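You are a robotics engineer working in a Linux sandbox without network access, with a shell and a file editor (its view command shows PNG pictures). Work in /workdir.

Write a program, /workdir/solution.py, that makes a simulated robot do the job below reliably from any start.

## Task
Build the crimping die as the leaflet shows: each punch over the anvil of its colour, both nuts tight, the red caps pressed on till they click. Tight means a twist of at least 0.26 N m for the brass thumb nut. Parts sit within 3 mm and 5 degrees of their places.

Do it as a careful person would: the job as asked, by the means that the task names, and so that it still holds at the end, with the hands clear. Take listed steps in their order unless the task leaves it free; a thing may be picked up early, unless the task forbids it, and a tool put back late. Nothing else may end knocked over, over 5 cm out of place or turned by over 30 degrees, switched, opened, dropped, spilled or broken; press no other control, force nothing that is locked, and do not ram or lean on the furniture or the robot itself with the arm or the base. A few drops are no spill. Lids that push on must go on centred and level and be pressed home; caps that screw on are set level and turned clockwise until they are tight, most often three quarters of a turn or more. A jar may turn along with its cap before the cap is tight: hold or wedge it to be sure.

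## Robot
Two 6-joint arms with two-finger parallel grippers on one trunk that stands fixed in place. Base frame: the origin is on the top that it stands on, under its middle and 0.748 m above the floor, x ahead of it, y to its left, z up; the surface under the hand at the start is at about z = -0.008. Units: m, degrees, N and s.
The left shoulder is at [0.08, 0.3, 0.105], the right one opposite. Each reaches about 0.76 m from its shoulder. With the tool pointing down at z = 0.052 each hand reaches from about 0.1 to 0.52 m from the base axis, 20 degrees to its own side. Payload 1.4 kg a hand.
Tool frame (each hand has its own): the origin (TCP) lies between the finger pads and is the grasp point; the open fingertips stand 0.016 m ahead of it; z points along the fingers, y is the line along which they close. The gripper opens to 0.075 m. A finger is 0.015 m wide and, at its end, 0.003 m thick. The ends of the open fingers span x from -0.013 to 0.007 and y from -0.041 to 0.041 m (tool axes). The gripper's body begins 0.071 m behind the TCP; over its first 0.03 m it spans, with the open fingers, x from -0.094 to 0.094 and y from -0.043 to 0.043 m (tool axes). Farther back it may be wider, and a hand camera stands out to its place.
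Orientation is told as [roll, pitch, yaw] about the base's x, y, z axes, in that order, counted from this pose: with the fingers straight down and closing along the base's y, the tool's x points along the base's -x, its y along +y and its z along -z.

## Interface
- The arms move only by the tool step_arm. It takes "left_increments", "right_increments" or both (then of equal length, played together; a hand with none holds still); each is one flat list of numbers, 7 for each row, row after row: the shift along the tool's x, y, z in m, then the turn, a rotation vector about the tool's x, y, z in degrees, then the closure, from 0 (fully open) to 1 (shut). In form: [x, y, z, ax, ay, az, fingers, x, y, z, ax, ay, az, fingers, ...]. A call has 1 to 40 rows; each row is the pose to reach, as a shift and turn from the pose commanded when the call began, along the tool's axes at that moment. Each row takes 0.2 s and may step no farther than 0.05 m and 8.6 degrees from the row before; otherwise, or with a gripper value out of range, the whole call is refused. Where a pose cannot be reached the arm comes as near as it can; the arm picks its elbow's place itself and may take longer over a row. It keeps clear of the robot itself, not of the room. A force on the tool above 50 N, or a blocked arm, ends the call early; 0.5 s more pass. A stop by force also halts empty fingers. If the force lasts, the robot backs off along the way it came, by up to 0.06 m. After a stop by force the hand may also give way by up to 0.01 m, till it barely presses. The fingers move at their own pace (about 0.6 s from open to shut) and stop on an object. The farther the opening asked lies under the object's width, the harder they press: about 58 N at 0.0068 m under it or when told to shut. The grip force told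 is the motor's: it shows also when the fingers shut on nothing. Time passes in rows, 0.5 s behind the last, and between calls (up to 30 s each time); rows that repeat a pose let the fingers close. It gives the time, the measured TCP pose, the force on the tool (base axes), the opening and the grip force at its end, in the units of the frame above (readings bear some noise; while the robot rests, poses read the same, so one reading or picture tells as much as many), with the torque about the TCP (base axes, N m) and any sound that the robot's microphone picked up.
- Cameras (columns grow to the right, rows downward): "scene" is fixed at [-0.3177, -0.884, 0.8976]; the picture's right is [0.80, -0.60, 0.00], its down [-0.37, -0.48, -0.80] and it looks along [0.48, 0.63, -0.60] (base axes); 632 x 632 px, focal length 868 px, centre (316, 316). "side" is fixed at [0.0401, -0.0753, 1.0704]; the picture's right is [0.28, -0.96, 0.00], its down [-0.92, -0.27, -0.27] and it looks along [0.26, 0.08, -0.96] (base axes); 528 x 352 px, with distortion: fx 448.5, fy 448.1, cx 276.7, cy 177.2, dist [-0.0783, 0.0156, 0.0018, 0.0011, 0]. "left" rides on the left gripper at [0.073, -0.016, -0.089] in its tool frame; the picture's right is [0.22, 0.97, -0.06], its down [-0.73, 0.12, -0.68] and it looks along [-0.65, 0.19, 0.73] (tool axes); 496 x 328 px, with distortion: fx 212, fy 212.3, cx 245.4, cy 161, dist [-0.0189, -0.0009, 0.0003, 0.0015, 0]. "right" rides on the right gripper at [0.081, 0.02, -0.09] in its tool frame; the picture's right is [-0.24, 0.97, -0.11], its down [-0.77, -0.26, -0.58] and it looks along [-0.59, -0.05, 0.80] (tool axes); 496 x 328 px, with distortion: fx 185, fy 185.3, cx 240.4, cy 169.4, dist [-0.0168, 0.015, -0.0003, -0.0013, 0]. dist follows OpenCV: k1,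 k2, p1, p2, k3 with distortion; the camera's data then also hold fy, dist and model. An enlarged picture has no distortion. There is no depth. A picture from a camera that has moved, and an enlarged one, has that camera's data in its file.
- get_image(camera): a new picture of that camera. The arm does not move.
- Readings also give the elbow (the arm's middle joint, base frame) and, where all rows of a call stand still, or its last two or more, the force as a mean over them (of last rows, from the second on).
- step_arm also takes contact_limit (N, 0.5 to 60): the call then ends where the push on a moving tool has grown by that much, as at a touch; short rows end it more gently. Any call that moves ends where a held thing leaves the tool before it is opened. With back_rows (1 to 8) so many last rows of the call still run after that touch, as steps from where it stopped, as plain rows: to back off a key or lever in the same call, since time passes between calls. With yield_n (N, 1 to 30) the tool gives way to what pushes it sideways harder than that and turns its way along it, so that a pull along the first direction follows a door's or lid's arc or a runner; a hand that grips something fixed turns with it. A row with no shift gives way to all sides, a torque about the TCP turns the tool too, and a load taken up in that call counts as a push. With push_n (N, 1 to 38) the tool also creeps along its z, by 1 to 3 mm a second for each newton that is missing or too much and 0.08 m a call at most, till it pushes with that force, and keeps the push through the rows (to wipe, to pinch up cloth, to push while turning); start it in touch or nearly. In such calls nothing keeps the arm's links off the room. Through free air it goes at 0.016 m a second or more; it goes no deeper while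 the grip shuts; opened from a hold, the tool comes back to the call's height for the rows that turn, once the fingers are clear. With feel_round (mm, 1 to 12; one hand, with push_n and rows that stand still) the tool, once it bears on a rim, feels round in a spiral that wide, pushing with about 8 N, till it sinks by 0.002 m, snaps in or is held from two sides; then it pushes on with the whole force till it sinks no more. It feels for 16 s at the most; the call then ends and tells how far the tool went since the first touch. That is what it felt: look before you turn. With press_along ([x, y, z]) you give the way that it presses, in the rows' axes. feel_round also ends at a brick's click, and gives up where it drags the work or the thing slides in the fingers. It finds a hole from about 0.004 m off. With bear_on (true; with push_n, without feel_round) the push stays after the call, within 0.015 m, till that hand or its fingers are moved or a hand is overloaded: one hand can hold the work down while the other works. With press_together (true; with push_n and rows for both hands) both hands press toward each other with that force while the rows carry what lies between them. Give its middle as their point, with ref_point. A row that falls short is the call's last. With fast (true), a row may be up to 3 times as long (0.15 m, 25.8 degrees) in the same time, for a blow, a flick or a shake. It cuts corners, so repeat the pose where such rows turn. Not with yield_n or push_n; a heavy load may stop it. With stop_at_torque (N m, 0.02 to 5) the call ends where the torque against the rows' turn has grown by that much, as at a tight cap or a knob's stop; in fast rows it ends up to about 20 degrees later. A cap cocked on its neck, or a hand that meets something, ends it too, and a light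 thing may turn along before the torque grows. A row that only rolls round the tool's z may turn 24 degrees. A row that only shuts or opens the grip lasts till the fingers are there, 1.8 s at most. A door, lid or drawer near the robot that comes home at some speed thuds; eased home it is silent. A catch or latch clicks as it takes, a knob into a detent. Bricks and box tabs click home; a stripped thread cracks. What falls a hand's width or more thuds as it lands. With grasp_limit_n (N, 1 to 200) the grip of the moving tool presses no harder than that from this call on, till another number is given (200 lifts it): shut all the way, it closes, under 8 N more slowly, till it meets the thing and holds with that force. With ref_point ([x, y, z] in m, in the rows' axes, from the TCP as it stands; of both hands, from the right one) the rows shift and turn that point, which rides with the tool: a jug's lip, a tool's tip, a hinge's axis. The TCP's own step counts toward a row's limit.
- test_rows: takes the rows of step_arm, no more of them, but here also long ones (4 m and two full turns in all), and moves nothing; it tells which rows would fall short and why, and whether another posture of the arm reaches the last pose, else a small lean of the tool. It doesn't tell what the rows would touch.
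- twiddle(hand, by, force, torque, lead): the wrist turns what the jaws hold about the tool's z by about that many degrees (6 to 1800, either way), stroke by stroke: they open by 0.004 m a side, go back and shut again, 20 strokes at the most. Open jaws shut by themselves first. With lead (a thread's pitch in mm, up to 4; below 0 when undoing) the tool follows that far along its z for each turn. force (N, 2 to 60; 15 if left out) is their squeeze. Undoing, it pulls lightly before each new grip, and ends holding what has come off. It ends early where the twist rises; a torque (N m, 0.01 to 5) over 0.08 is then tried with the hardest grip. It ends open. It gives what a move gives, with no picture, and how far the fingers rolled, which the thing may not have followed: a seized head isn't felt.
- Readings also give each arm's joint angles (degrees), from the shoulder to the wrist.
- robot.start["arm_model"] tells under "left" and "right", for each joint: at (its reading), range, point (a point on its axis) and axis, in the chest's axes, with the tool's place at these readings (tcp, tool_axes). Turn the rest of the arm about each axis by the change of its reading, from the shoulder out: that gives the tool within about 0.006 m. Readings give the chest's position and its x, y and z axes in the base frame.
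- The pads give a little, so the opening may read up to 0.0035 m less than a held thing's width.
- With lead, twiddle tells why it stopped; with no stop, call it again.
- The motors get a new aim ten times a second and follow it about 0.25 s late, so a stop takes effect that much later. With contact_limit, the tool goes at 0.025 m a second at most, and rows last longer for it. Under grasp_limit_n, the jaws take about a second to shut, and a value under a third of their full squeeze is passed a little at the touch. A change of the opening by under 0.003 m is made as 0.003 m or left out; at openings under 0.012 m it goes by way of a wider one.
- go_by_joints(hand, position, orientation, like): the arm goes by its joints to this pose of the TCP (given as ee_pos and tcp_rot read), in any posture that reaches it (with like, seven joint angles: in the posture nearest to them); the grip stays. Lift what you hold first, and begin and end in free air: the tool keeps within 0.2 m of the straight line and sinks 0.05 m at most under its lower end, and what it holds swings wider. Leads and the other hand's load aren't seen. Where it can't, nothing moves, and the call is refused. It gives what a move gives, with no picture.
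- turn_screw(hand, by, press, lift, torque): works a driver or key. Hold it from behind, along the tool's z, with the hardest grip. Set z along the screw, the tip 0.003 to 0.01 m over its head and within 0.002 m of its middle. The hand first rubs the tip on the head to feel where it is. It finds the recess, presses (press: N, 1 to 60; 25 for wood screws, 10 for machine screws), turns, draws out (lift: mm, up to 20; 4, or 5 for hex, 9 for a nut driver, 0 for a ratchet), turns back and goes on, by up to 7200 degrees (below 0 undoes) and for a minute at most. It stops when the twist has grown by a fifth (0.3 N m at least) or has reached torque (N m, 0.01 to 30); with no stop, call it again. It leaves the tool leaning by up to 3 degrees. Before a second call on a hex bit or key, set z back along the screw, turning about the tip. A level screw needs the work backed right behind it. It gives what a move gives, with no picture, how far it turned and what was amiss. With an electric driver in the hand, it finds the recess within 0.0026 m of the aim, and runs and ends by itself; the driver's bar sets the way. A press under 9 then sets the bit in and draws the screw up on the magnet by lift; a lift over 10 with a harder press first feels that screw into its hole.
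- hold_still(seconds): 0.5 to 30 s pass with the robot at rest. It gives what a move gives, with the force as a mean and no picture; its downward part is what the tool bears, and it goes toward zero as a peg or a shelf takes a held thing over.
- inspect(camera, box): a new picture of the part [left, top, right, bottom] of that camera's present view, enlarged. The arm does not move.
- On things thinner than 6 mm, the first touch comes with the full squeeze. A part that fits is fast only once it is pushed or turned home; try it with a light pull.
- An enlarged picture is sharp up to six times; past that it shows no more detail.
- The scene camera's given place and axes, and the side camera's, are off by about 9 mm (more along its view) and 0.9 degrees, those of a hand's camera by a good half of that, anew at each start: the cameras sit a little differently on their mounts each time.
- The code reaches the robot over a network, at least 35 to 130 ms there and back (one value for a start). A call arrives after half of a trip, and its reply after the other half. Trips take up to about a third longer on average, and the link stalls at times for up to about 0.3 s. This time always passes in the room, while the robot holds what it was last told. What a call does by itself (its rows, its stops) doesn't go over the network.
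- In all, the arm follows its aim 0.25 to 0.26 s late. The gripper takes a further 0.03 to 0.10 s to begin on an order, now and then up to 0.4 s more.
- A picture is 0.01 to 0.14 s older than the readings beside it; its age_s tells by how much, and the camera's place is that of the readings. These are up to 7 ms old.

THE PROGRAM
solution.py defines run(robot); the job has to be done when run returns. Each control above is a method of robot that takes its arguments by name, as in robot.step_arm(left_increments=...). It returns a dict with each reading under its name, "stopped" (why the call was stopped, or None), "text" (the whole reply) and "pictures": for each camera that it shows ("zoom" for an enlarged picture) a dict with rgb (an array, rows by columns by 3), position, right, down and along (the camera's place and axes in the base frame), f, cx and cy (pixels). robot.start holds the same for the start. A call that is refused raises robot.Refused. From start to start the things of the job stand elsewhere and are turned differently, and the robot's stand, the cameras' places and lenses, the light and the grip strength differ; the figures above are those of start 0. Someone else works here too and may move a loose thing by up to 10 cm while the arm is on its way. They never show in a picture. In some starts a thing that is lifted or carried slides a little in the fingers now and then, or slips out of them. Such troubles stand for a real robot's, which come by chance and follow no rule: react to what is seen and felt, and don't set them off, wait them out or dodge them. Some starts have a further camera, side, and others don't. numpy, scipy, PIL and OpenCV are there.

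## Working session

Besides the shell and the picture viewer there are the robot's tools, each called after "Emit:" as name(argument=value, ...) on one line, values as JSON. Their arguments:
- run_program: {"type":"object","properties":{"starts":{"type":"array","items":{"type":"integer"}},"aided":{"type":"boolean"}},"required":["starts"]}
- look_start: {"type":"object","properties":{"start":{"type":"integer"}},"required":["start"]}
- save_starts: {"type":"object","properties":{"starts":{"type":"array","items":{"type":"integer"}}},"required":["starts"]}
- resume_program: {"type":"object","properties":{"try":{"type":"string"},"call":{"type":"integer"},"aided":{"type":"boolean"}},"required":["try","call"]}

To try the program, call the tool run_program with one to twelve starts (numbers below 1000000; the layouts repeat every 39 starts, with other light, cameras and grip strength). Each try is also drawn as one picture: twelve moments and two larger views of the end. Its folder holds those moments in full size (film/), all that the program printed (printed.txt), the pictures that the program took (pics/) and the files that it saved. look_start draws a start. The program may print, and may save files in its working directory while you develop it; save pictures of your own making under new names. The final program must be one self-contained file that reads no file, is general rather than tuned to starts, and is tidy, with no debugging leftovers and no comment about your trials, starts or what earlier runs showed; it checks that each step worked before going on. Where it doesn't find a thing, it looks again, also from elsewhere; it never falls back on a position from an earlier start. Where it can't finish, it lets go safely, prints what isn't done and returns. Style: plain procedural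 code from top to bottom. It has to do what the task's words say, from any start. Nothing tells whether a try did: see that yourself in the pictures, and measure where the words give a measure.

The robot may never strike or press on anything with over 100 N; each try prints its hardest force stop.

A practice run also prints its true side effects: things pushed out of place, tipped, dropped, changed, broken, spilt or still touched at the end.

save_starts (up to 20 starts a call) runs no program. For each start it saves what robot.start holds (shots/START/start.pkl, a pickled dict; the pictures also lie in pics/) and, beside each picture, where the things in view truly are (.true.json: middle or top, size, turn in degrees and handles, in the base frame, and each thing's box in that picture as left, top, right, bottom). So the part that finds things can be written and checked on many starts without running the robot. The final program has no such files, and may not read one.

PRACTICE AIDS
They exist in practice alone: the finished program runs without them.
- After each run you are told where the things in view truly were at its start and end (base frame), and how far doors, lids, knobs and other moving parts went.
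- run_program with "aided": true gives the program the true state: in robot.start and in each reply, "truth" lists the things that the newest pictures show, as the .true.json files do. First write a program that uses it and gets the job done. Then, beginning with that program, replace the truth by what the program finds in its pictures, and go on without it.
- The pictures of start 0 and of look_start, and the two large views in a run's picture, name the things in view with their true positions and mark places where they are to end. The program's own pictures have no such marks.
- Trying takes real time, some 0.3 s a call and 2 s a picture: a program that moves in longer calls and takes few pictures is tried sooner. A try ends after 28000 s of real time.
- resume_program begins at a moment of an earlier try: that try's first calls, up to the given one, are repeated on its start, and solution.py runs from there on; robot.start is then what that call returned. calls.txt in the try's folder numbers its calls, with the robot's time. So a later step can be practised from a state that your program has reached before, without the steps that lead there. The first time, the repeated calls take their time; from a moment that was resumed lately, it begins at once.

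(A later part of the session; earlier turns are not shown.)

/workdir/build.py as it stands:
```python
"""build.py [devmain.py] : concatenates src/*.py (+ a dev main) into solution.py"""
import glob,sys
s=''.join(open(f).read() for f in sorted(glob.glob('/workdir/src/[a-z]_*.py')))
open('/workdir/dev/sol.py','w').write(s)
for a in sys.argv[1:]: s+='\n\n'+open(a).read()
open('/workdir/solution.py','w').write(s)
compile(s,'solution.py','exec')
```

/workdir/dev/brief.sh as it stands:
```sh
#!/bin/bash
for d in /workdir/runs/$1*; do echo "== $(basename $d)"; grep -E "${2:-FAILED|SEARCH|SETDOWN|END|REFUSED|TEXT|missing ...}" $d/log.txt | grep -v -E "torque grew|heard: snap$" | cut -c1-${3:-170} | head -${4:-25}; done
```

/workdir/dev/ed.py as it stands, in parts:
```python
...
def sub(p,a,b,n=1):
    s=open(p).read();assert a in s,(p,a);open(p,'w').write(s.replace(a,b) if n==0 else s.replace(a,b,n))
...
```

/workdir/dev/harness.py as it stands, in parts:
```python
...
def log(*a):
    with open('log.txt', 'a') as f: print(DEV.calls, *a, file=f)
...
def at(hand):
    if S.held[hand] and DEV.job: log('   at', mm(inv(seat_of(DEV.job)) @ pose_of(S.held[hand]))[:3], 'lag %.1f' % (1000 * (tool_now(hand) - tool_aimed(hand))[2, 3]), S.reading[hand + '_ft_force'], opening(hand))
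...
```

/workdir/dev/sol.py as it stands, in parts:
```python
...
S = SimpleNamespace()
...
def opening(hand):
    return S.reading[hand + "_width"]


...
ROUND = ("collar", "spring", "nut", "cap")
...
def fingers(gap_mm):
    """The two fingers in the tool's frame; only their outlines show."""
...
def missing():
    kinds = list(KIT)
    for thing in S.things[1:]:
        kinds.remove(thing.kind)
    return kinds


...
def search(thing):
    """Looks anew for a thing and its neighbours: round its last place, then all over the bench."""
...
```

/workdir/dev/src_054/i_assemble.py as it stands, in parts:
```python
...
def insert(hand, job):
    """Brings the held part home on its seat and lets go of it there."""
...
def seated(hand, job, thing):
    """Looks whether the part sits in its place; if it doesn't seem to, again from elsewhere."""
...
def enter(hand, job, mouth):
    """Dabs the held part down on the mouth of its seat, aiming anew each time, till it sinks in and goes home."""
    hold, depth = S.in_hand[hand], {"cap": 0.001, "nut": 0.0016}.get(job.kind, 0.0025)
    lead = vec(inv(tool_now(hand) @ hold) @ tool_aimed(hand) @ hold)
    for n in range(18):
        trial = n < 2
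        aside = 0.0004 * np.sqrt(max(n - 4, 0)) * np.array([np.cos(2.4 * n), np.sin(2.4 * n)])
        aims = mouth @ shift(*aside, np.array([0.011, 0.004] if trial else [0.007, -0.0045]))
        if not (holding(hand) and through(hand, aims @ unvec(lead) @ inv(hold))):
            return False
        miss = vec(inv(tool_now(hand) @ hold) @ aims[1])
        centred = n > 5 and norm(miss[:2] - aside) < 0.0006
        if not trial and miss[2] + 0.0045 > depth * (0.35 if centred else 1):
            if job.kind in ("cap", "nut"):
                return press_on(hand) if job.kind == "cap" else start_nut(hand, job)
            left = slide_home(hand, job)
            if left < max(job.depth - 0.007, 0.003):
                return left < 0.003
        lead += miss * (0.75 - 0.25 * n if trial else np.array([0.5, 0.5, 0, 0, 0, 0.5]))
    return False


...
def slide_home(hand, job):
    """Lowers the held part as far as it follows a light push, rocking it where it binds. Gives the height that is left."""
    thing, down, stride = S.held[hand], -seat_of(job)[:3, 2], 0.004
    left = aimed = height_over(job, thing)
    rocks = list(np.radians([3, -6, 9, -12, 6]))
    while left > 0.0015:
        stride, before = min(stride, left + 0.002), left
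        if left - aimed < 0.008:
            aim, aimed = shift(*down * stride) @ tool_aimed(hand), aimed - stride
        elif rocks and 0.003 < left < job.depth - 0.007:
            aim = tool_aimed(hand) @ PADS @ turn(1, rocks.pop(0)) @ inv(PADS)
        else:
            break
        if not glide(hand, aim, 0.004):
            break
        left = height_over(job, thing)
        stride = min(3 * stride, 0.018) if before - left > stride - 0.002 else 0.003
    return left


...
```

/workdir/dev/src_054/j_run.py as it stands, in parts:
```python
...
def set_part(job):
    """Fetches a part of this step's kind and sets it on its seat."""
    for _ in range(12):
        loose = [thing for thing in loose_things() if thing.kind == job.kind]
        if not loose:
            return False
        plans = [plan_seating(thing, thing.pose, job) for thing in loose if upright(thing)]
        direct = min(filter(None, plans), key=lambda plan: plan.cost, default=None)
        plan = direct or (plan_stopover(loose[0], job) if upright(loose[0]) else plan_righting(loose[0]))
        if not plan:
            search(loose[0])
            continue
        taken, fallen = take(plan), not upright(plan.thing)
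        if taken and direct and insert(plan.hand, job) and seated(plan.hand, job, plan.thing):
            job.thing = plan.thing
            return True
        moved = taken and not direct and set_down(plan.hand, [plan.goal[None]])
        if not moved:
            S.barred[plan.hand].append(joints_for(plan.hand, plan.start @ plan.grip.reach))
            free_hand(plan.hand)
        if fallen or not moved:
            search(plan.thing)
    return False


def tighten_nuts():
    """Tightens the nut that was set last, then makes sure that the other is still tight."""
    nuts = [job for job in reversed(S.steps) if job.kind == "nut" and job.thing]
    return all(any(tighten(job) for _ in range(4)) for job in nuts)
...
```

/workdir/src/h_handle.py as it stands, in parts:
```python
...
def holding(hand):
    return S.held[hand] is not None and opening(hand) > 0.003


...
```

```bash
cd /workdir && cat > dev/dabs.py <<'E'
import sys,glob,re,os
for d in sorted(sum([glob.glob(f'/workdir/runs/{a}*') for a in sys.argv[2:]],[])):
    if not os.path.exists(d+'/log.txt'): continue
    L=open(d+'/log.txt').read().split('\n');on=False
    for l in L:
        if ' JOB ' in l: on=sys.argv[1] in l;at=[];lean=re.search(r'lean (\d+)',l)[1]
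        if on and '    at ' in l:
            v=[float(x) for x in re.findall(r'-?\d+\.?\d*(?:e-?\d+)?',l.split(' at ')[1])];at.append('%.1f'%v[2])
        if on and at and re.search(r'fit#\d+ (\w+ )?'+sys.argv[1]+' q',l):
            v=re.findall(r'-?\d+\.?\d*',l.split(' q ')[1])
            print(d.split('_')[-1][5:],'l'+lean,' '.join(at[3:]),'| seen z %.1f'%(5+float(v[4])));on=False
E
python3 dev/dabs.py nut 053 054 055 | cut -c1-120
```

```text
24 l0 3.1 2.5 | seen z 2.8
24 l0 8.1 5.4 5.2 | seen z 5.9
25 l0 6.2 6.3 | seen z 6.9
25 l0 5.8 5.3 | seen z 5.3
26 l0 6.5 6.5 6.5 6.4 6.7 6.2 | seen z 6.7
26 l0 6.3 6.4 6.3 6.3 6.1 6.3 | seen z 6.3
3 l0 2.9 2.9 | seen z 3.3
3 l0 4.7 4.3 | seen z 4.2
3 l0 3.3 3.1 | seen z 3.6
4 l0 6.8 6.6 6.3 6.0 | seen z 5.5
4 l0 6.5 6.5 6.6 6.7 7.0 6.6 6.7 | seen z 6.4
55 l0 7.0 7.0 7.0 7.1 7.0 6.7 | seen z 6.5
55 l0 6.2 6.3 | seen z 6.0
8 l0 6.0 5.6 | seen z 6.3
8 l0 6.7 6.5 6.7 6.7 6.7 6.3 | seen z 8.9
40 l0 5.4 5.4 | seen z 5.9
40 l0 5.8 5.6 | seen z 6.5
41 l0 5.7 5.7 | seen z 6.0
41 l0 7.8 5.8 5.8 | seen z 6.0
42 l0 5.2 5.0 | seen z 4.0
42 l0 4.6 4.6 | seen z 4.4
43 l0 6.1 6.8 | seen z 6.7
43 l0 6.5 6.2 | seen z 6.8
46 l0 5.8 5.8 | seen z 6.0
46 l28 6.4 6.3 7.8 6.4 6.3 6.1 | seen z 6.3
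48 l0 7.2 7.2 7.1 7.1 7.0 7.4 6.7 | seen z 6.0
48 l0 8.1 7.0 6.6 6.7 8.6 6.8 7.1 7.3 7.0 | seen z 6.9
50 l0 6.1 6.3 5.8 5.8 | seen z 4.6
50 l14 5.4 4.7 | seen z 5.9
64 l0 7.1 7.1 7.1 7.4 7.4 7.2 | seen z 7.8
64 l0 7.4 7.5 7.7 7.5 7.4 7.5 | seen z 7.8
39 l0 5.3 5.5 | seen z 5.1
39 l0 4.4 4.2 | seen z 4.2
44 l0 5.2 5.1 | seen z 5.2
44 l0 4.1 4.0 | seen z 4.9
45 l0 6.6 6.7 6.6 6.7 6.7 6.7 | seen z 6.0
45 l0 6.1 6.4 | seen z 6.0
49 l0 6.1 5.9 | seen z 6.6
49 l0 6.9 6.6 6.1 | seen z 7.0
51 l0 6.4 6.8 6.5 7.0 6.6 6.7 | seen z 6.4
51 l0 5.6 5.4 | seen z 5.4
52 l0 4.7 4.7 | seen z 5.1
52 l0 5.0 4.9 | seen z 5.1
53 l0 6.0 5.5 | seen z 5.4
56 l0 5.0 5.0 | seen z 5.4
56 l0 5.0 5.0 | seen z 5.4
```

```bash
cd /workdir && cp -r src dev/src_055 && cat dev/ed.py && python3 - <<'E'
import sys; sys.path.insert(0,'dev')
from ed import *
sub('src/h_handle.py','''    return S.held[hand] is not None and opening(hand) > 0.003
''','''    """Whether the part is still in the fingers. Where a round one has slid out, they may have shut on a pillar."""
    thing = S.held[hand]
    return thing is not None and opening(hand) > (0.75 * S.grip[hand].width if thing.kind in ROUND else 0.003)
''')
sub('src/i_assemble.py','    while left > 0.0015:\n','    while left > 0.0015 and holding(hand):\n')
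sub('src/i_assemble.py','''till it sinks in and goes home."""
    hold, depth = S.in_hand[hand], {"cap": 0.001, "nut": 0.0016}.get(job.kind, 0.0025)
''','''till it sinks in and goes home.
    A nut may meet its thread at the very tip of the stud, so in the end it is started where it goes deepest."""
    hold, depth, sunk = S.in_hand[hand], {"cap": 0.001, "nut": 0.0016}.get(job.kind, 0.0025), []
''')
sub('src/i_assemble.py','''        centred = n > 5 and norm(miss[:2] - aside) < 0.0006
        if not trial and miss[2] + 0.0045 > depth * (0.35 if centred else 1):
''','''        sunk.append(-np.inf if trial else miss[2] + 0.0045)
        centred = n > 5 and norm(miss[:2] - aside) < 0.0006
        if sunk[-1] > depth * (0.35 if centred else 1) or job.kind == "nut" and n > 8 and sunk[-1] > max(sunk) - 0.0005:
''')
sub('src/i_assemble.py','np.array([0.5, 0.5, 0, 0, 0, 0.5]))','0.5 * np.array([1, 1, 0, 0, 0, job.kind not in ROUND]))')
sub('src/j_run.py','''            search(plan.thing)
    return False
''','''            search(plan.thing)
        if taken and direct and job.kind in missing() and seated(plan.hand, job, plan.thing):
            S.things.append(plan.thing)
            job.thing = plan.thing
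            return True
    return False
''')
E
diff -r src dev/src_055 | wc -l; sed -n '/^def picture_of/,$p' src/c_vision.py
```

```text
import os;os.chdir('/workdir')
def sub(p,a,b,n=1):
    s=open(p).read();assert a in s,(p,a);open(p,'w').write(s.replace(a,b) if n==0 else s.replace(a,b,n))
def between(p,a,b,new):
    s=open(p).read();i=s.index(a);j=s.index(b,i) if b else len(s);open(p,'w').write(s[:i]+new+s[j:])
35
def picture_of(hand, points, margin):
    """A picture just wide enough for these points and a margin, or None if they are out of view."""
    data = S.cameras[hand]
    size = np.array(data["rgb"].shape[1::-1])
    P = apply(inv(tool_now(hand) @ lens(hand)), points)
    depth = np.maximum(P[:, 2:], 0.02)
    u, pad = P[:, :2] / depth * data["f"] + [data["cx"], data["cy"]], margin / depth * data["f"]
    low, high = np.maximum((u - pad).min(0), 0), np.minimum((u + pad).max(0), size)
    if (high - low < 12).any():
        return None
    half = size * np.clip(((high - low) / size).max(), 1 / 6, 1) / 2
    middle = np.clip((low + high) / 2, half, size - half)
    return take_picture(hand, np.r_[middle - half, middle + half])


def eye(pic):
    return true_tool(pic.hand, pic.q) @ lens(pic.hand)


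def project(pic, P):
    return P[..., :2] / np.maximum(P[..., 2:], 1e-3) * pic.f + pic.centre


def on_plane(pic, u, z):
    """Where the rays of pixels u meet the level plane at height z."""
    C = eye(pic)
    rays = np.concatenate([(u - pic.centre) / pic.f, np.ones_like(u[..., :1])], -1) @ C[:3, :3].T
    return C[:3, 3] + rays * ((z - C[2, 3]) / np.minimum(rays[..., 2:], -1e-3))


def inside(pic, u, border=3):
    return ((u > border) & (u < pic.size - 1 - border)).all(-1)


def sample(image, u):
    u = u.astype(np.float32)
    return cv2.remap(image, u[..., 0], u[..., 1], cv2.INTER_LINEAR, borderMode=cv2.BORDER_REPLICATE)


def log_image(pic):
    if "log" not in pic.maps:
        pic.maps["log"] = np.log(cv2.GaussianBlur(pic.rgb.astype(np.float32), (0, 0), 0.7) + 40)
    return pic.maps["log"]


def edge_maps(pic, level):
    """How clearly an edge of each of twelve directions runs through each pixel."""
    if level not in pic.maps:
        image = log_image(pic)
        for _ in range(level):
            image = cv2.pyrDown(image)
        gx, gy = cv2.Sobel(image, -1, 1, 0) / 8, cv2.Sobel(image, -1, 0, 1) / 8
        xx, xy, yy = (gx * gx).sum(2), (gx * gy).sum(2), (gy * gy).sum(2)
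        angles = np.arange(12, dtype=np.float32) * np.float32(np.pi / 12)
        g = [np.sqrt(abs(xx * c * c + 2 * xy * c * s + yy * s * s)) for c, s in zip(np.cos(angles), np.sin(angles))]
        maps = [np.maximum(g[i] - 1.5 * g[i - 6] - 0.004, 0) / (g[i] + 0.04) for i in range(12)]
        pic.maps[level] = np.array([np.pad(cv2.GaussianBlur(m, (0, 0), 0.6), 1) * 255 for m in maps], np.uint8)
    return pic.maps[level]


def hidden(hulls, viewpoint, points, grow):
    """Which points lie behind or in any of the convex hulls."""
    result = np.zeros(len(points), bool)
    for hull in hulls:
        rate = (points - viewpoint) @ hull[:, :3].T
        entering = rate < 0
        t = (hull[:, 3] + grow - hull[:, :3] @ viewpoint) / np.where(entering, rate - 1e-12, rate + 1e-12)
        result |= np.where(entering, t, 0).max(1, initial=0) < np.where(entering, 1, t).min(1, initial=1)
    return result


def edge_points(form, T, idx):
    p = form.points[idx]
    if form.wire.any():
        p = p + form.wire[idx, None] * unit(np.cross(form.steps[idx], p - inv(T)[:3, 3]))
    return p


def visible(form, T, screens=()):
    """The edge samples that show, for a shape at T in the camera's frame."""
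    viewpoint = inv(T)[:3, 3]
    v = unit(viewpoint - form.points)
    a, b = (v * form.n1).sum(1), (v * form.n2).sum(1)
    idx = np.flatnonzero(np.where(form.sharp, np.maximum(a, b) > 0.03, a * b < 0))
    idx = idx[~hidden(form.hulls, viewpoint, edge_points(form, T, idx), -1e-4)]
    for other, place, grow in screens:
        idx = idx[~hidden(other.hulls, inv(place)[:3, 3], apply(inv(place) @ T, edge_points(form, T, idx)), grow)]
    return idx


def finger_screen(pic, grow=0.0008):
    return fingers(round(pic.gap * 2000) / 2), inv(lens(pic.hand)), grow


def outline(pic, form, T, idx):
    """Edge samples in space and in the picture, with their normals and lengths there."""
    P = apply(T, edge_points(form, T, idx))
    u = project(pic, P)
    along = project(pic, P + form.steps[idx] @ T[:3, :3].T) - u
    return P, u, unit(along)[:, ::-1] * [1, -1], norm(along, axis=1)


def slide_search(pic, form, T, reach, level, screens=()):
    """Slides the shape over the picture by up to reach pixels; gives the best score and pose."""
    maps, k = edge_maps(pic, level), 2 ** level
    steps = np.arange(-int(reach / k + 1), int(reach / k + 1) + 1)
    idx = visible(form, T, screens)
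    if len(idx) < 12:
        return 0.0, T
    P, u, normal, length = outline(pic, form, T, idx[::len(idx) // 250 + 1])
    weight = length * P[:, 2] ** 2 / norm(P, axis=1)
    direction = np.round(np.arctan2(normal[:, 1], normal[:, 0]) * 12 / np.pi).astype(int) % 12
    cell = np.round(u / k).astype(int) + 1
    x = np.clip(cell[:, :1] + steps, 0, maps.shape[2] - 1)
    y = np.clip(cell[:, 1:] + steps, 0, maps.shape[1] - 1)
    scores = np.tensordot((weight / weight.sum() / 255).astype(np.float32),
                          maps[direction[:, None, None], y[:, :, None], x[:, None, :]], 1)
    row, column = np.unravel_index(scores.argmax(), scores.shape)
    middle = P.mean(0)
    moved = middle + np.array([steps[column], steps[row], 0]) * k / pic.f * middle[2]
    return float(scores[row, column]), unvec(np.r_[0, 0, 0, np.cross(unit(middle), unit(moved))]) @ T


def edge_offsets(pic, u, normal, reach):
    """How far along each normal the likeliest edge lies, and how much it counts."""
    s = np.arange(-np.ceil(reach) - 2, np.ceil(reach) + 3)
    profile = sample(log_image(pic), u[:, None] + normal[:, None] * s[:, None])
    slope = norm(np.exp(profile[:, 2:]) - np.exp(profile[:, :-2]), axis=2)
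    a, b, c = slope[:, :-2], slope[:, 1:-1], slope[:, 2:]
    contrast = norm(profile[:, 3:-1] - profile[:, 1:-3], axis=2) / 2 * ((b >= a) & (b > c))
    best = np.arange(len(u)), (contrast / (contrast + 0.08) * np.exp(-(s[2:-2] / reach) ** 2)).argmax(1)
    offset = s[2:-2][best[1]] + np.clip((a - c)[best] / np.minimum(2 * (a - 2 * b + c)[best], -1e-6), -0.5, 0.5)
    weight = contrast[best] ** 2 / (contrast[best] ** 2 + 0.025 ** 2)
    return offset, weight * inside(pic, u + normal * offset[:, None])


def within(millimetres, degrees):
    """A prior on a pose: how far it may shift along and turn about each of its own axes."""
    return np.diag(np.r_[np.full(3, 0.001) * millimetres, np.full(3, np.pi / 180) * degrees] ** -2)


def fit_edges(pic, form, T, reach, screens=(), prior=within(20, 12), expected=None):
    """Draws the shape onto the picture's edges. Gives its pose, how well that is
    pinned down (info) and the share of its edges that were found (quality)."""
    start = T if expected is None else expected
    for n, r in enumerate([r for r in reach * 0.75 ** np.arange(12) if r > 2.5] + [2.5] * 3):
        if n % 2 == 0:
            idx = visible(form, T, screens)
        P, u, normal, length = outline(pic, form, T, idx)
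        length = np.minimum(length / 8, 1) * inside(pic, u)
        if np.count_nonzero(length) < 12:
            return SimpleNamespace(T=start, info=prior, quality=0.0, shown=0.0)
        offset, weight = edge_offsets(pic, u, normal, r)
        G = np.c_[normal, -(normal * P[:, :2]).sum(1) / P[:, 2]] * pic.f / P[:, 2:] @ T[:3, :3]
        J, drift, step = np.c_[G, np.cross(form.points[idx], G)], vec(inv(start) @ T), np.zeros(6)
        for _ in range(4):
            w = length * weight / (1 + ((offset - J @ step) / (0.35 * r)) ** 2) ** 2
            info = (J.T * w) @ J + prior
            step = np.linalg.solve(info, (J.T * w) @ offset - prior @ drift)
        T = T @ unvec(step)
    found = (length * weight * (abs(offset - J @ step) < 1.2)).sum()
    return SimpleNamespace(T=T, info=info, quality=found / length.sum(), length=length @ P[:, 2] / pic.f,
                           shown=np.count_nonzero(length) / max(len(visible(form, T)), 1))


def pose_of(thing):
    for hand in SIDE:
        if S.held[hand] is thing:
            return tool_now(hand) @ S.in_hand[hand]
    return thing.pose


def corners_of(thing):
    return apply(pose_of(thing), np.vstack(SHAPES[thing.kind].corners) * S.scale)


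def middle_of(thing):
    return apply(pose_of(thing), SHAPES[thing.kind].middle * S.scale)


def screens_for(pic, thing):
    """The fingers and those other things that may stand before this one."""
    view = inv(eye(pic))
    target, screens = apply(view, middle_of(thing)), [finger_screen(pic)]
    for other in S.things:
        at = apply(view, middle_of(other))
        span = SHAPES[other.kind].radius / norm(at) + SHAPES[thing.kind].radius / norm(target)
        if other is not thing and norm(unit(at) - unit(target)) < span:
            screens.append((SHAPES[other.kind], view @ pose_of(other) @ scaled(S.scale), 0.0006))
    return screens


def fit_thing(pic, thing, doubt, prior):
    """Fits a thing within doubt of where it is believed to be; the fit gets its pose in the world."""
    form, screens = SHAPES[thing.kind], screens_for(pic, thing)
    expected = inv(eye(pic)) @ pose_of(thing) @ scaled(S.scale)
    per_metre = pic.f / norm(apply(expected, form.middle))
    level = int(np.clip(np.log2(per_metre * 0.0008), 0, 3))
    T = slide_search(pic, form, expected, doubt * per_metre, level, screens)[1] if doubt else expected
    fit = fit_edges(pic, form, T, 4 + 0.0008 * per_metre, screens, prior, expected)
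    fit.pose, fit.pic = eye(pic) @ fit.T @ scaled(1 / S.scale), pic
    return fit


def look_at(hand, thing, doubt, prior):
    pic = picture_of(hand, corners_of(thing), doubt + 0.003)
    if pic is None:
        return SimpleNamespace(quality=0.0, shown=0.0)
    return fit_thing(pic, thing, doubt, prior)
```

```bash
cd /workdir && python3 build.py dev/harness.py && grep -l "END" runs/0[345]*/log.txt | wc -l; grep -H "left the tool\|thud" runs/0[345]*/log.txt | sed -E 's#runs/##; s#/log.txt##; s/ +/ /g; s/; the commanded.*//' | cut -c1-130; grep -H "END" runs/04[0-9]*/log.txt runs/05*/log.txt | awk '$3<15' | cut -c1-80
```

```text
53
031_start7:254 TEXT step_arm stopped in row 6 (left hand): the held thing left the tool
032_start11:847 TEXT step_arm stopped in row 1 (right hand): the held thing left the tool
032_start9:794 TEXT step_arm stopped in row 1 (right hand): the held thing left the tool
041_start22:665 TEXT step_arm stopped in row 6 (right hand): the held thing left the tool
053_start24:877 TEXT step_arm stopped in row 1 (right hand): the held thing left the tool
053_start24:923 TEXT step_arm stopped in row 1 (right hand): the held thing left the tool
054_start42:253 TEXT step_arm stopped in row 6 (left hand): the held thing left the tool
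055_start53:485 TEXT step_arm stopped in row 1 (left hand): the held thing left the tool
055_start53:645 TEXT step_arm stopped in row 4 (right hand): the held thing left the tool
055_start53:1169 TEXT step_arm stopped in row 5 (right hand): the held thing left the tool
055_start54:399 TEXT step_arm stopped in row 8 (left hand): the held thing left the tool
runs/041_start16/log.txt:2725 END 2 1713 206 1724
runs/055_start53/log.txt:1590 END 12 1841 92 1384
runs/055_start54/log.txt:828 END 4 698 61 629
```

Emit:
run_program(starts=[53,54,47,57,58,59,60,61])

```text
start 53: the program ran to its end; ended at 1104 s after 862 calls; force stops 0; side effects: none; picture: runs/056_start53/film.png
truly, at the start (base frame, m): die shoe middle [0.293, 0.07, 0.042], turned 93.0 degrees; black anvil middle [0.386, 0.144, 0.008], turned -167.0 degrees; black punch middle [0.178, 0.141, 0.013], turned -150.0 degrees; gold anvil middle [0.376, 0.261, 0.008], turned -53.0 degrees; gold punch middle [0.262, -0.317, 0.013], turned -51.0 degrees; white terminal guide middle [0.127, 0.062, 0.001], turned 8.0 degrees; stop collar middle [0.415, 0.501, 0.001], turned -18.0 degrees; green die spring middle [0.243, 0.25, 0.009], turned 15.0 degrees; stop collar middle [0.34, 0.489, 0.001], turned -99.0 degrees; green die spring middle [0.441, 0.209, 0.009], turned 103.0 degrees; blue punch plate middle [0.452, 0.085, 0.013], turned -85.0 degrees; clamp bridge middle [0.271, -0.125, 0.006], turned 177.0 degrees; brass thumb nut middle [0.533, -0.21, 0.001], turned 155.0 degrees; red pillar cap middle [0.089, -0.113, -0.001], turned -64.0 degrees; brass thumb nut middle [0.137, -0.086, 0.001], turned 62.0 degrees; red pillar cap middle [0.243, -0.172, -0.001], turned 80.0 degrees
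truly, at the end (base frame, m): die shoe middle [0.293, 0.07, 0.042], turned 93.0 degrees; black anvil middle [0.293, 0.056, 0.02], turned -87.0 degrees; black punch middle [0.294, 0.056, 0.07], turned 92.0 degrees; gold anvil middle [0.292, 0.083, 0.02], turned -87.0 degrees; gold punch middle [0.292, 0.084, 0.07], turned 93.0 degrees; white terminal guide middle [0.326, 0.072, 0.021], turned 93.0 degrees; stop collar middle [0.289, 0.137, 0.021], turned -176.0 degrees; green die spring middle [0.29, 0.138, 0.047], turned -6.0 degrees; stop collar middle [0.297, 0.002, 0.021], turned 93.0 degrees; green die spring middle [0.297, 0.002, 0.047], turned 57.0 degrees; blue punch plate middle [0.293, 0.07, 0.084], turned -87.0 degrees; clamp bridge middle [0.293, 0.071, 0.093], turned 93.0 degrees; brass thumb nut middle [0.291, 0.106, 0.106], turned 69.0 degrees; red pillar cap middle [0.297, 0.003, 0.09], turned -121.0 degrees; brass thumb nut middle [0.295, 0.034, 0.106], turned -51.0 degrees; red pillar cap middle [0.289, 0.137, 0.09], turned 123.0 degrees
The die is built.

start 54: the program ran to its end; ended at 1220 s after 925 calls; force stops 0; side effects: none; picture: runs/056_start54/film.png
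truly, at the start (base frame, m): die shoe middle [0.226, 0.035, 0.049], turned 88.0 degrees; black anvil middle [0.368, 0.165, 0.015], turned 177.0 degrees; black punch middle [0.359, -0.365, 0.019], turned 171.0 degrees; gold anvil middle [0.407, 0.282, 0.015], turned -101.0 degrees; gold punch middle [0.456, 0.114, 0.019], turned 74.0 degrees; white terminal guide middle [0.214, 0.395, 0.008], turned 110.0 degrees; stop collar middle [0.316, 0.146, 0.008], turned -103.0 degrees; green die spring middle [0.492, 0.319, 0.016], turned -81.0 degrees; stop collar middle [0.174, 0.239, 0.008], turned 32.0 degrees; green die spring middle [0.325, 0.088, 0.016], turned 90.0 degrees; blue punch plate middle [0.396, 0.008, 0.02], turned 174.0 degrees; clamp bridge middle [0.318, -0.134, 0.013], turned 39.0 degrees; brass thumb nut middle [0.277, -0.242, 0.008], turned -57.0 degrees; red pillar cap middle [0.225, -0.089, 0.006], turned -7.0 degrees; brass thumb nut middle [0.299, -0.304, 0.008], turned -171.0 degrees; red pillar cap middle [0.426, -0.118, 0.006], turned -2.0 degrees
truly, at the end (base frame, m): die shoe middle [0.226, 0.035, 0.049], turned 88.0 degrees; black anvil middle [0.226, 0.021, 0.027], turned -92.0 degrees; black punch middle [0.226, 0.02, 0.077], turned -93.0 degrees; gold anvil middle [0.227, 0.048, 0.027], turned 87.0 degrees; gold punch middle [0.227, 0.048, 0.077], turned 87.0 degrees; white terminal guide middle [0.26, 0.033, 0.028], turned -92.0 degrees; stop collar middle [0.229, 0.102, 0.028], turned 113.0 degrees; green die spring middle [0.23, 0.103, 0.054], turned -130.0 degrees; stop collar middle [0.224, -0.033, 0.028], turned -134.0 degrees; green die spring middle [0.224, -0.034, 0.054], turned -151.0 degrees; blue punch plate middle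 [0.226, 0.034, 0.091], turned -93.0 degrees; clamp bridge middle [0.227, 0.034, 0.1], turned 87.0 degrees; brass thumb nut middle [0.225, -0.001, 0.113], turned 145.0 degrees; red pillar cap middle [0.224, -0.033, 0.097], turned -10.0 degrees; brass thumb nut middle [0.228, 0.07, 0.113], turned -98.0 degrees; red pillar cap middle [0.229, 0.102, 0.097], turned 54.0 degrees
The die is built.

start 47: the program ran to its end; ended at 1242 s after 916 calls; force stops 0; side effects: none; picture: runs/056_start47/film.png
truly, at the start (base frame, m): die shoe middle [0.334, -0.002, 0.041], turned 2.0 degrees; black anvil middle [0.436, 0.441, 0.007], turned -19.0 degrees; black punch middle [0.197, 0.001, 0.011], turned 83.0 degrees; gold anvil middle [0.391, -0.106, 0.007], turned -106.0 degrees; gold punch middle [0.323, -0.108, 0.011], turned 58.0 degrees; white terminal guide middle [0.206, 0.115, 0.0], turned 77.0 degrees; stop collar middle [0.225, -0.094, 0.0], turned 155.0 degrees; green die spring middle [0.181, 0.236, 0.008], turned -172.0 degrees; stop collar middle [0.284, -0.179, 0.0], turned 91.0 degrees; green die spring middle [0.411, 0.078, 0.008], turned 73.0 degrees; blue punch plate middle [0.463, 0.109, 0.012], turned -87.0 degrees; clamp bridge middle [0.352, 0.383, 0.005], turned 58.0 degrees; brass thumb nut middle [0.443, -0.091, 0.0], turned 42.0 degrees; red pillar cap middle [0.265, 0.29, -0.002], turned -111.0 degrees; brass thumb nut middle [0.235, -0.186, 0.0], turned 121.0 degrees; red pillar cap middle [0.332, 0.2, -0.002], turned 0.0 degrees
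truly, at the end (base frame, m): die shoe middle [0.334, -0.002, 0.041], turned 2.0 degrees; black anvil middle [0.32, -0.002, 0.019], turned -178.0 degrees; black punch middle [0.32, -0.003, 0.069], turned 0.0 degrees; gold anvil middle [0.348, -0.002, 0.019], turned -178.0 degrees; white terminal guide middle [0.335, -0.037, 0.02], turned 2.0 degrees; stop collar middle [0.403, 0.0, 0.02], turned -67.0 degrees; green die spring middle [0.266, -0.004, 0.046], turned 115.0 degrees; stop collar middle [0.266, -0.004, 0.02], turned -171.0 degrees; green die spring middle [0.403, 0.0, 0.046], turned 121.0 degrees; blue punch plate middle [0.334, -0.002, 0.084], turned 1.0 degrees; clamp bridge middle [0.334, -0.002, 0.093], turned 1.0 degrees; brass thumb nut middle [0.37, -0.001, 0.106], turned -30.0 degrees; red pillar cap middle [0.402, 0.0, 0.09], turned -125.0 degrees; brass thumb nut middle [0.298, -0.003, 0.106], turned -133.0 degrees; red pillar cap middle [0.266, -0.004, 0.09], turned -142.0 degrees; wooden punch block middle [0.436, -0.266, 0.01], turned -129.0 degrees
The die is built.

start 57: the program ran to its end; ended at 1386 s after 1056 calls; force stops 0; side effects: none; picture: runs/056_start57/film.png
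truly, at the start (base frame, m): die shoe middle [0.246, 0.056, 0.04], turned -64.0 degrees; black anvil middle [0.443, 0.203, 0.007], turned 86.0 degrees; black punch middle [0.388, -0.369, 0.012], turned -83.0 degrees; gold anvil middle [0.112, -0.044, 0.007], turned -102.0 degrees; gold punch middle [0.159, -0.063, 0.012], turned -5.0 degrees; white terminal guide middle [0.301, -0.204, 0.001], turned 3.0 degrees; stop collar middle [0.272, -0.109, 0.001], turned 134.0 degrees; green die spring middle [0.381, 0.433, 0.008], turned -26.0 degrees; green die spring middle [0.072, 0.166, 0.008], turned -6.0 degrees; blue punch plate middle [0.379, -0.083, 0.012], turned -71.0 degrees; clamp bridge middle [0.428, 0.336, 0.006], turned 175.0 degrees; brass thumb nut middle [0.24, 0.258, 0.001], turned 26.0 degrees; red pillar cap middle [0.159, -0.439, -0.001], turned 57.0 degrees; brass thumb nut middle [0.459, -0.3, 0.001], turned -55.0 degrees; red pillar cap middle [0.28, -0.347, -0.001], turned -166.0 degrees; wooden punch block middle [0.351, -0.296, 0.01], turned -116.0 degrees
truly, at the end (base frame, m): die shoe middle [0.246, 0.056, 0.04], turned -64.0 degrees; black anvil middle [0.24, 0.067, 0.019], turned 116.0 degrees; black punch middle [0.24, 0.068, 0.067], turned 115.0 degrees; gold anvil middle [0.252, 0.044, 0.019], turned -64.0 degrees; gold punch middle [0.252, 0.044, 0.067], turned -65.0 degrees; white terminal guide middle [0.217, 0.041, 0.02], turned 116.0 degrees; stop collar middle [0.218, 0.114, 0.02], turned 164.0 degrees; green die spring middle [0.217, 0.115, 0.045], turned -103.0 degrees; stop collar middle [0.275, -0.002, 0.02], turned 93.0 degrees; green die spring middle [0.275, -0.003, 0.045], turned -82.0 degrees; blue punch plate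 middle [0.246, 0.056, 0.081], turned -65.0 degrees; clamp bridge middle [0.246, 0.056, 0.089], turned 115.0 degrees; brass thumb nut middle [0.231, 0.087, 0.102], turned -155.0 degrees; red pillar cap middle [0.274, -0.002, 0.087], turned 77.0 degrees; brass thumb nut middle [0.261, 0.025, 0.102], turned 19.0 degrees; red pillar cap middle [0.218, 0.114, 0.087], turned -51.0 degrees
The die is built.

start 58: the program ran to its end; ended at 1165 s after 949 calls; force stops 0; side effects: none; picture: runs/056_start58/film.png
truly, at the start (base frame, m): die shoe middle [0.202, -0.097, 0.041], turned -97.0 degrees; black anvil middle [0.559, 0.307, 0.008], turned 166.0 degrees; black punch middle [0.189, -0.235, 0.013], turned -84.0 degrees; gold anvil middle [0.358, 0.336, 0.008], turned 119.0 degrees; gold punch middle [0.355, -0.167, 0.013], turned 120.0 degrees; white terminal guide middle [0.429, 0.205, 0.001], turned 157.0 degrees; stop collar middle [0.295, -0.276, 0.001], turned 95.0 degrees; green die spring middle [0.359, 0.21, 0.009], turned 88.0 degrees; stop collar middle [0.288, 0.38, 0.001], turned 157.0 degrees; green die spring middle [0.268, 0.131, 0.009], turned 147.0 degrees; blue punch plate middle [0.401, -0.003, 0.013], turned 71.0 degrees; clamp bridge middle [0.184, -0.368, 0.006], turned -37.0 degrees; brass thumb nut middle [0.243, -0.227, 0.001], turned 177.0 degrees; red pillar cap middle [0.247, 0.193, 0.0], turned 102.0 degrees; brass thumb nut middle [0.394, -0.3, 0.001], turned -101.0 degrees; red pillar cap middle [0.034, -0.156, 0.0], turned -101.0 degrees
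truly, at the end (base frame, m): die shoe middle [0.19, -0.088, 0.041], turned -113.0 degrees; black anvil middle [0.195, -0.076, 0.02], turned 67.0 degrees; black punch middle [0.196, -0.076, 0.069], turned 67.0 degrees; gold anvil middle [0.186, -0.101, 0.02], turned 67.0 degrees; gold punch middle [0.185, -0.101, 0.069], turned 67.0 degrees; white terminal guide middle [0.16, -0.076, 0.021], turned 68.0 degrees; stop collar middle [0.216, -0.027, 0.021], turned 149.0 degrees; green die spring middle [0.165, -0.149, 0.046], turned 27.0 degrees; stop collar middle [0.165, -0.149, 0.021], turned 63.0 degrees; green die spring middle [0.216, -0.027, 0.046], turned 117.0 degrees; blue punch plate middle [0.191, -0.088, 0.083], turned 67.0 degrees; clamp bridge middle [0.19, -0.089, 0.092], turned -113.0 degrees; brass thumb nut middle [0.204, -0.056, 0.104], turned -4.0 degrees; red pillar cap middle [0.165, -0.149, 0.089], turned 22.0 degrees; brass thumb nut middle [0.177, -0.12, 0.104], turned 141.0 degrees; red pillar cap middle [0.216, -0.027, 0.089], turned -116.0 degrees
The die is built.

start 59: the program ran to its end; ended at 1271 s after 932 calls; force stops 0; side effects: none; picture: runs/056_start59/film.png
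truly, at the start (base frame, m): die shoe middle [0.345, -0.051, 0.042], turned -85.0 degrees; black anvil middle [0.231, 0.023, 0.01], turned -1.0 degrees; black punch middle [0.21, -0.212, 0.014], turned -94.0 degrees; gold anvil middle [0.253, 0.217, 0.01], turned -13.0 degrees; gold punch middle [0.279, -0.36, 0.014], turned 158.0 degrees; white terminal guide middle [0.109, 0.154, 0.003], turned 34.0 degrees; stop collar middle [0.313, 0.279, 0.003], turned -70.0 degrees; green die spring middle [0.387, 0.19, 0.011], turned 70.0 degrees; stop collar middle [0.158, -0.018, 0.003], turned -17.0 degrees; green die spring middle [0.468, 0.224, 0.011], turned 17.0 degrees; blue punch plate middle [0.437, -0.026, 0.014], turned 93.0 degrees; clamp bridge middle [0.3, -0.261, 0.008], turned -52.0 degrees; brass thumb nut middle [0.461, -0.321, 0.003], turned -45.0 degrees; red pillar cap middle [0.565, -0.236, 0.001], turned 58.0 degrees; brass thumb nut middle [0.164, -0.096, 0.003], turned 88.0 degrees; red pillar cap middle [0.204, 0.141, 0.001], turned -59.0 degrees
truly, at the end (base frame, m): die shoe middle [0.346, -0.051, 0.042], turned -84.0 degrees; black anvil middle [0.344, -0.038, 0.021], turned -84.0 degrees; black punch middle [0.345, -0.037, 0.069], turned -85.0 degrees; gold anvil middle [0.347, -0.064, 0.021], turned -84.0 degrees; gold punch middle [0.347, -0.064, 0.069], turned -85.0 degrees; white terminal guide middle [0.313, -0.053, 0.022], turned -84.0 degrees; stop collar middle [0.352, -0.115, 0.022], turned 113.0 degrees; green die spring middle [0.351, -0.116, 0.047], turned -132.0 degrees; stop collar middle [0.339, 0.014, 0.022], turned 5.0 degrees; green die spring middle [0.339, 0.015, 0.047], turned -25.0 degrees; blue punch plate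 middle [0.346, -0.051, 0.083], turned 95.0 degrees; clamp bridge middle [0.346, -0.051, 0.092], turned 95.0 degrees; brass thumb nut middle [0.349, -0.085, 0.104], turned 6.0 degrees; red pillar cap middle [0.352, -0.115, 0.089], turned 174.0 degrees; brass thumb nut middle [0.342, -0.016, 0.104], turned -35.0 degrees; wooden punch block middle [0.4, -0.255, 0.013], turned -108.0 degrees
The die is built.

start 60: the program ran to its end; ended at 1190 s after 871 calls; force stops 0; side effects: none; picture: runs/056_start60/film.png
truly, at the start (base frame, m): die shoe middle [0.289, -0.04, 0.041], turned -96.0 degrees; black anvil middle [0.24, 0.099, 0.009], turned 124.0 degrees; black punch middle [0.097, -0.147, 0.013], turned 158.0 degrees; gold anvil middle [0.341, 0.13, 0.009], turned 167.0 degrees; gold punch middle [0.165, -0.16, 0.013], turned -159.0 degrees; white terminal guide middle [0.207, 0.003, 0.002], turned -84.0 degrees; stop collar middle [0.47, -0.448, 0.002], turned -64.0 degrees; green die spring middle [0.375, 0.048, 0.01], turned -180.0 degrees; stop collar middle [0.205, -0.099, 0.002], turned -175.0 degrees; green die spring middle [0.217, 0.26, 0.01], turned 124.0 degrees; blue punch plate middle [0.39, -0.096, 0.014], turned -122.0 degrees; clamp bridge middle [0.315, -0.363, 0.007], turned 109.0 degrees; brass thumb nut middle [0.138, 0.063, 0.002], turned -84.0 degrees; red pillar cap middle [0.168, -0.29, 0.0], turned 48.0 degrees; brass thumb nut middle [0.453, 0.158, 0.002], turned -43.0 degrees; red pillar cap middle [0.392, -0.391, 0.0], turned -135.0 degrees
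truly, at the end (base frame, m): die shoe middle [0.289, -0.04, 0.041], turned -96.0 degrees; black anvil middle [0.29, -0.027, 0.02], turned 84.0 degrees; black punch middle [0.291, -0.026, 0.068], turned 84.0 degrees; gold anvil middle [0.288, -0.053, 0.02], turned 84.0 degrees; gold punch middle [0.288, -0.053, 0.068], turned -97.0 degrees; white terminal guide middle [0.258, -0.036, 0.021], turned -96.0 degrees; stop collar middle [0.297, 0.025, 0.021], turned 23.0 degrees; green die spring middle [0.296, 0.025, 0.046], turned 164.0 degrees; stop collar middle [0.283, -0.104, 0.021], turned 152.0 degrees; green die spring middle [0.283, -0.104, 0.046], turned 36.0 degrees; blue punch plate middle [0.289, -0.04, 0.082], turned -97.0 degrees; clamp bridge middle [0.289, -0.04, 0.09], turned -97.0 degrees; brass thumb nut middle [0.293, -0.006, 0.103], turned 49.0 degrees; red pillar cap middle [0.282, -0.104, 0.088], turned 9.0 degrees; brass thumb nut middle [0.285, -0.074, 0.103], turned -146.0 degrees; red pillar cap middle [0.296, 0.024, 0.088], turned -28.0 degrees
The die is built.

start 61: the program ran to its end; ended at 1200 s after 901 calls; force stops 0; side effects: none; picture: runs/056_start61/film.png
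truly, at the start (base frame, m): die shoe middle [0.165, -0.08, 0.038], turned -172.0 degrees; black anvil middle [0.026, 0.135, 0.007], turned 19.0 degrees; black punch middle [0.215, -0.177, 0.011], turned -151.0 degrees; gold anvil middle [0.236, 0.101, 0.007], turned 62.0 degrees; gold punch middle [0.3, -0.346, 0.011], turned 159.0 degrees; white terminal guide middle [0.188, 0.062, 0.0], turned 59.0 degrees; stop collar middle [0.247, 0.043, 0.0], turned 57.0 degrees; green die spring middle [0.243, 0.233, 0.008], turned 7.0 degrees; stop collar middle [0.186, 0.179, 0.0], turned -112.0 degrees; green die spring middle [0.391, 0.14, 0.008], turned -149.0 degrees; blue punch plate middle [0.33, -0.087, 0.012], turned -103.0 degrees; clamp bridge middle [0.261, -0.252, 0.005], turned -13.0 degrees; brass thumb nut middle [0.361, -0.471, 0.0], turned -168.0 degrees; red pillar cap middle [0.45, -0.332, -0.001], turned -17.0 degrees; brass thumb nut middle [0.186, -0.288, 0.0], turned 9.0 degrees; red pillar cap middle [0.26, -0.345, -0.001], turned -98.0 degrees
truly, at the end (base frame, m): die shoe middle [0.165, -0.08, 0.038], turned -172.0 degrees; black anvil middle [0.178, -0.078, 0.018], turned 8.0 degrees; black punch middle [0.178, -0.078, 0.065], turned -173.0 degrees; gold anvil middle [0.152, -0.081, 0.018], turned 8.0 degrees; gold punch middle [0.152, -0.082, 0.065], turned -171.0 degrees; white terminal guide middle [0.161, -0.048, 0.019], turned -172.0 degrees; stop collar middle [0.227, -0.071, 0.019], turned 60.0 degrees; green die spring middle [0.102, -0.088, 0.043], turned -74.0 degrees; stop collar middle [0.102, -0.088, 0.019], turned -104.0 degrees; green die spring middle [0.228, -0.071, 0.043], turned 165.0 degrees; blue punch plate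 middle [0.165, -0.08, 0.078], turned -172.0 degrees; clamp bridge middle [0.164, -0.079, 0.087], turned 8.0 degrees; brass thumb nut middle [0.198, -0.075, 0.099], turned -154.0 degrees; red pillar cap middle [0.228, -0.071, 0.084], turned 1.0 degrees; brass thumb nut middle [0.132, -0.084, 0.099], turned 36.0 degrees; red pillar cap middle [0.102, -0.088, 0.084], turned 94.0 degrees
The die is built.
```

```bash
cd /workdir; dev/brief.sh 056 "FAILED [^fa]|SEARCH|SETDOWN|END|REFUSED|TEXT step_arm [^s]|left the|thud" 110 14; grep "shoe q" runs/056_start58/log.txt | sed -E 's/ +/ /g' | awk '{v=$NF; gsub(/\]/,"",v); if (v>0.8||v<-0.8||$5<0.65) print}' | cut -c1-120
```

```text
== 056_start47
916 END 15 1807 49 1242
== 056_start53
862 END 15 1624 53 1104
== 056_start54
560   FAILED take
561 SEARCH nut(300,-307,-98)
925 END 15 1778 50 1220
== 056_start57
393   FAILED enter
420   FAILED enter
447   FAILED enter
449   FAILED insert
449 SETDOWN
464 SEARCH collar(300,-112,-134)
1056 END 15 2180 49 1386
== 056_start58
542 SETDOWN
703   FAILED sight_die
703 SEARCH die
828   FAILED sight_die
828 SEARCH die
856   FAILED tighten
949 END 15 1713 57 1165
== 056_start59
932 END 15 1778 49 1271
== 056_start60
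871 END 15 1776 50 1190
== 056_start61
901 END 15 1934 52 1200
259 fit#6 shoe q 0.90 shown 0.80 [ 0.23 -0.38 0.21 0.13 -0.03 -0.05]
285 fit#16 shoe q 0.84 shown 0.11 [ 0.01 -0.06 0.03 -0.03 -0.02 -0. ]
305 fit#21 shoe q 0.92 shown 0.61 [ 0.68 -1.14 0.65 -0.09 -0.04 -0.16]
309 fit#24 shoe q 0.95 shown 0.52 [-0.49 0.17 0.26 0.03 -0.07 -0.01]
336 fit#33 shoe q 0.94 shown 0.33 [ 0.92 -0.11 0.12 0.14 -0.01 -0. ]
337 fit#34 shoe q 0.84 shown 0.09 [ 0.06 0. 0.03 -0.07 -0.05 -0.02]
363 fit#39 shoe q 0.89 shown 0.31 [-1.18 0.01 0.11 0.06 -0.09 -0.08]
400 fit#51 shoe q 0.86 shown 0.66 [ 0.33 -1.03 0.24 0.13 -0. -0.19]
427 fit#57 shoe q 0.93 shown 0.28 [-0.88 0.87 -0.31 0.06 -0.07 0.1 ]
462 fit#69 shoe q 0.99 shown 0.08 [ 0. 0.13 -0.03 -0. -0.01 -0.05]
463 fit#70 shoe q 0.99 shown 0.08 [-0. 0.02 -0. 0. -0. -0.01]
492 fit#78 shoe q 0.98 shown 0.26 [ 0.5 0.94 0.22 0.06 -0.01 -0.15]
515 fit#84 shoe q 0.92 shown 0.35 [-0.69 -0.67 0.11 0.12 -0.16 0.1 ]
572 fit#99 shoe q 0.96 shown 0.22 [ 0.8 0.43 0.28 -0.02 -0.04 -0.1 ]
576 fit#102 shoe q 0.96 shown 0.22 [ 0.51 0.36 0.62 0.11 -0.21 -0.09]
606 fit#111 shoe q 0.97 shown 0.14 [ 0.22 0.19 -0.5 -0.03 -0.08 -0. ]
703 fit#120 shoe q 0.19 shown 0.39 [-2.38 0.1 0.71 0.04 0.06 -0.34]
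744 fit#124 shoe q 0.84 shown 0.35 [ 0.81 -0.41 0.33 0.13 -0.09 -0. ]
755 fit#127 shoe q 0.92 shown 0.45 [-0.92 0.38 -0.54 -0.13 0.11 -0.19]
828 fit#130 shoe q 0.38 shown 0.40 [-0.99 1.99 0.08 -0.05 -0.26 -0.4 ]
860 fit#132 shoe q 0.84 shown 0.46 [ 0. -0.02 -0.2 -0.05 0.02 0. ]
900 fit#140 shoe q 0.97 shown 0.08 [ 0.96 0.02 -0.3 0.03 -0.17 -0.09]
901 fit#141 shoe q 0.91 shown 0.02 [ 0.1 0.05 0.2 0. 0.01 -0.01]
931 fit#149 shoe q 0.99 shown 0.12 [-0.19 -0.25 0.09 0.05 -0.02 -0.01]
932 fit#150 shoe q 0.00 shown 0.00 [-0. -0. 0. -0. 0. -0.]
```

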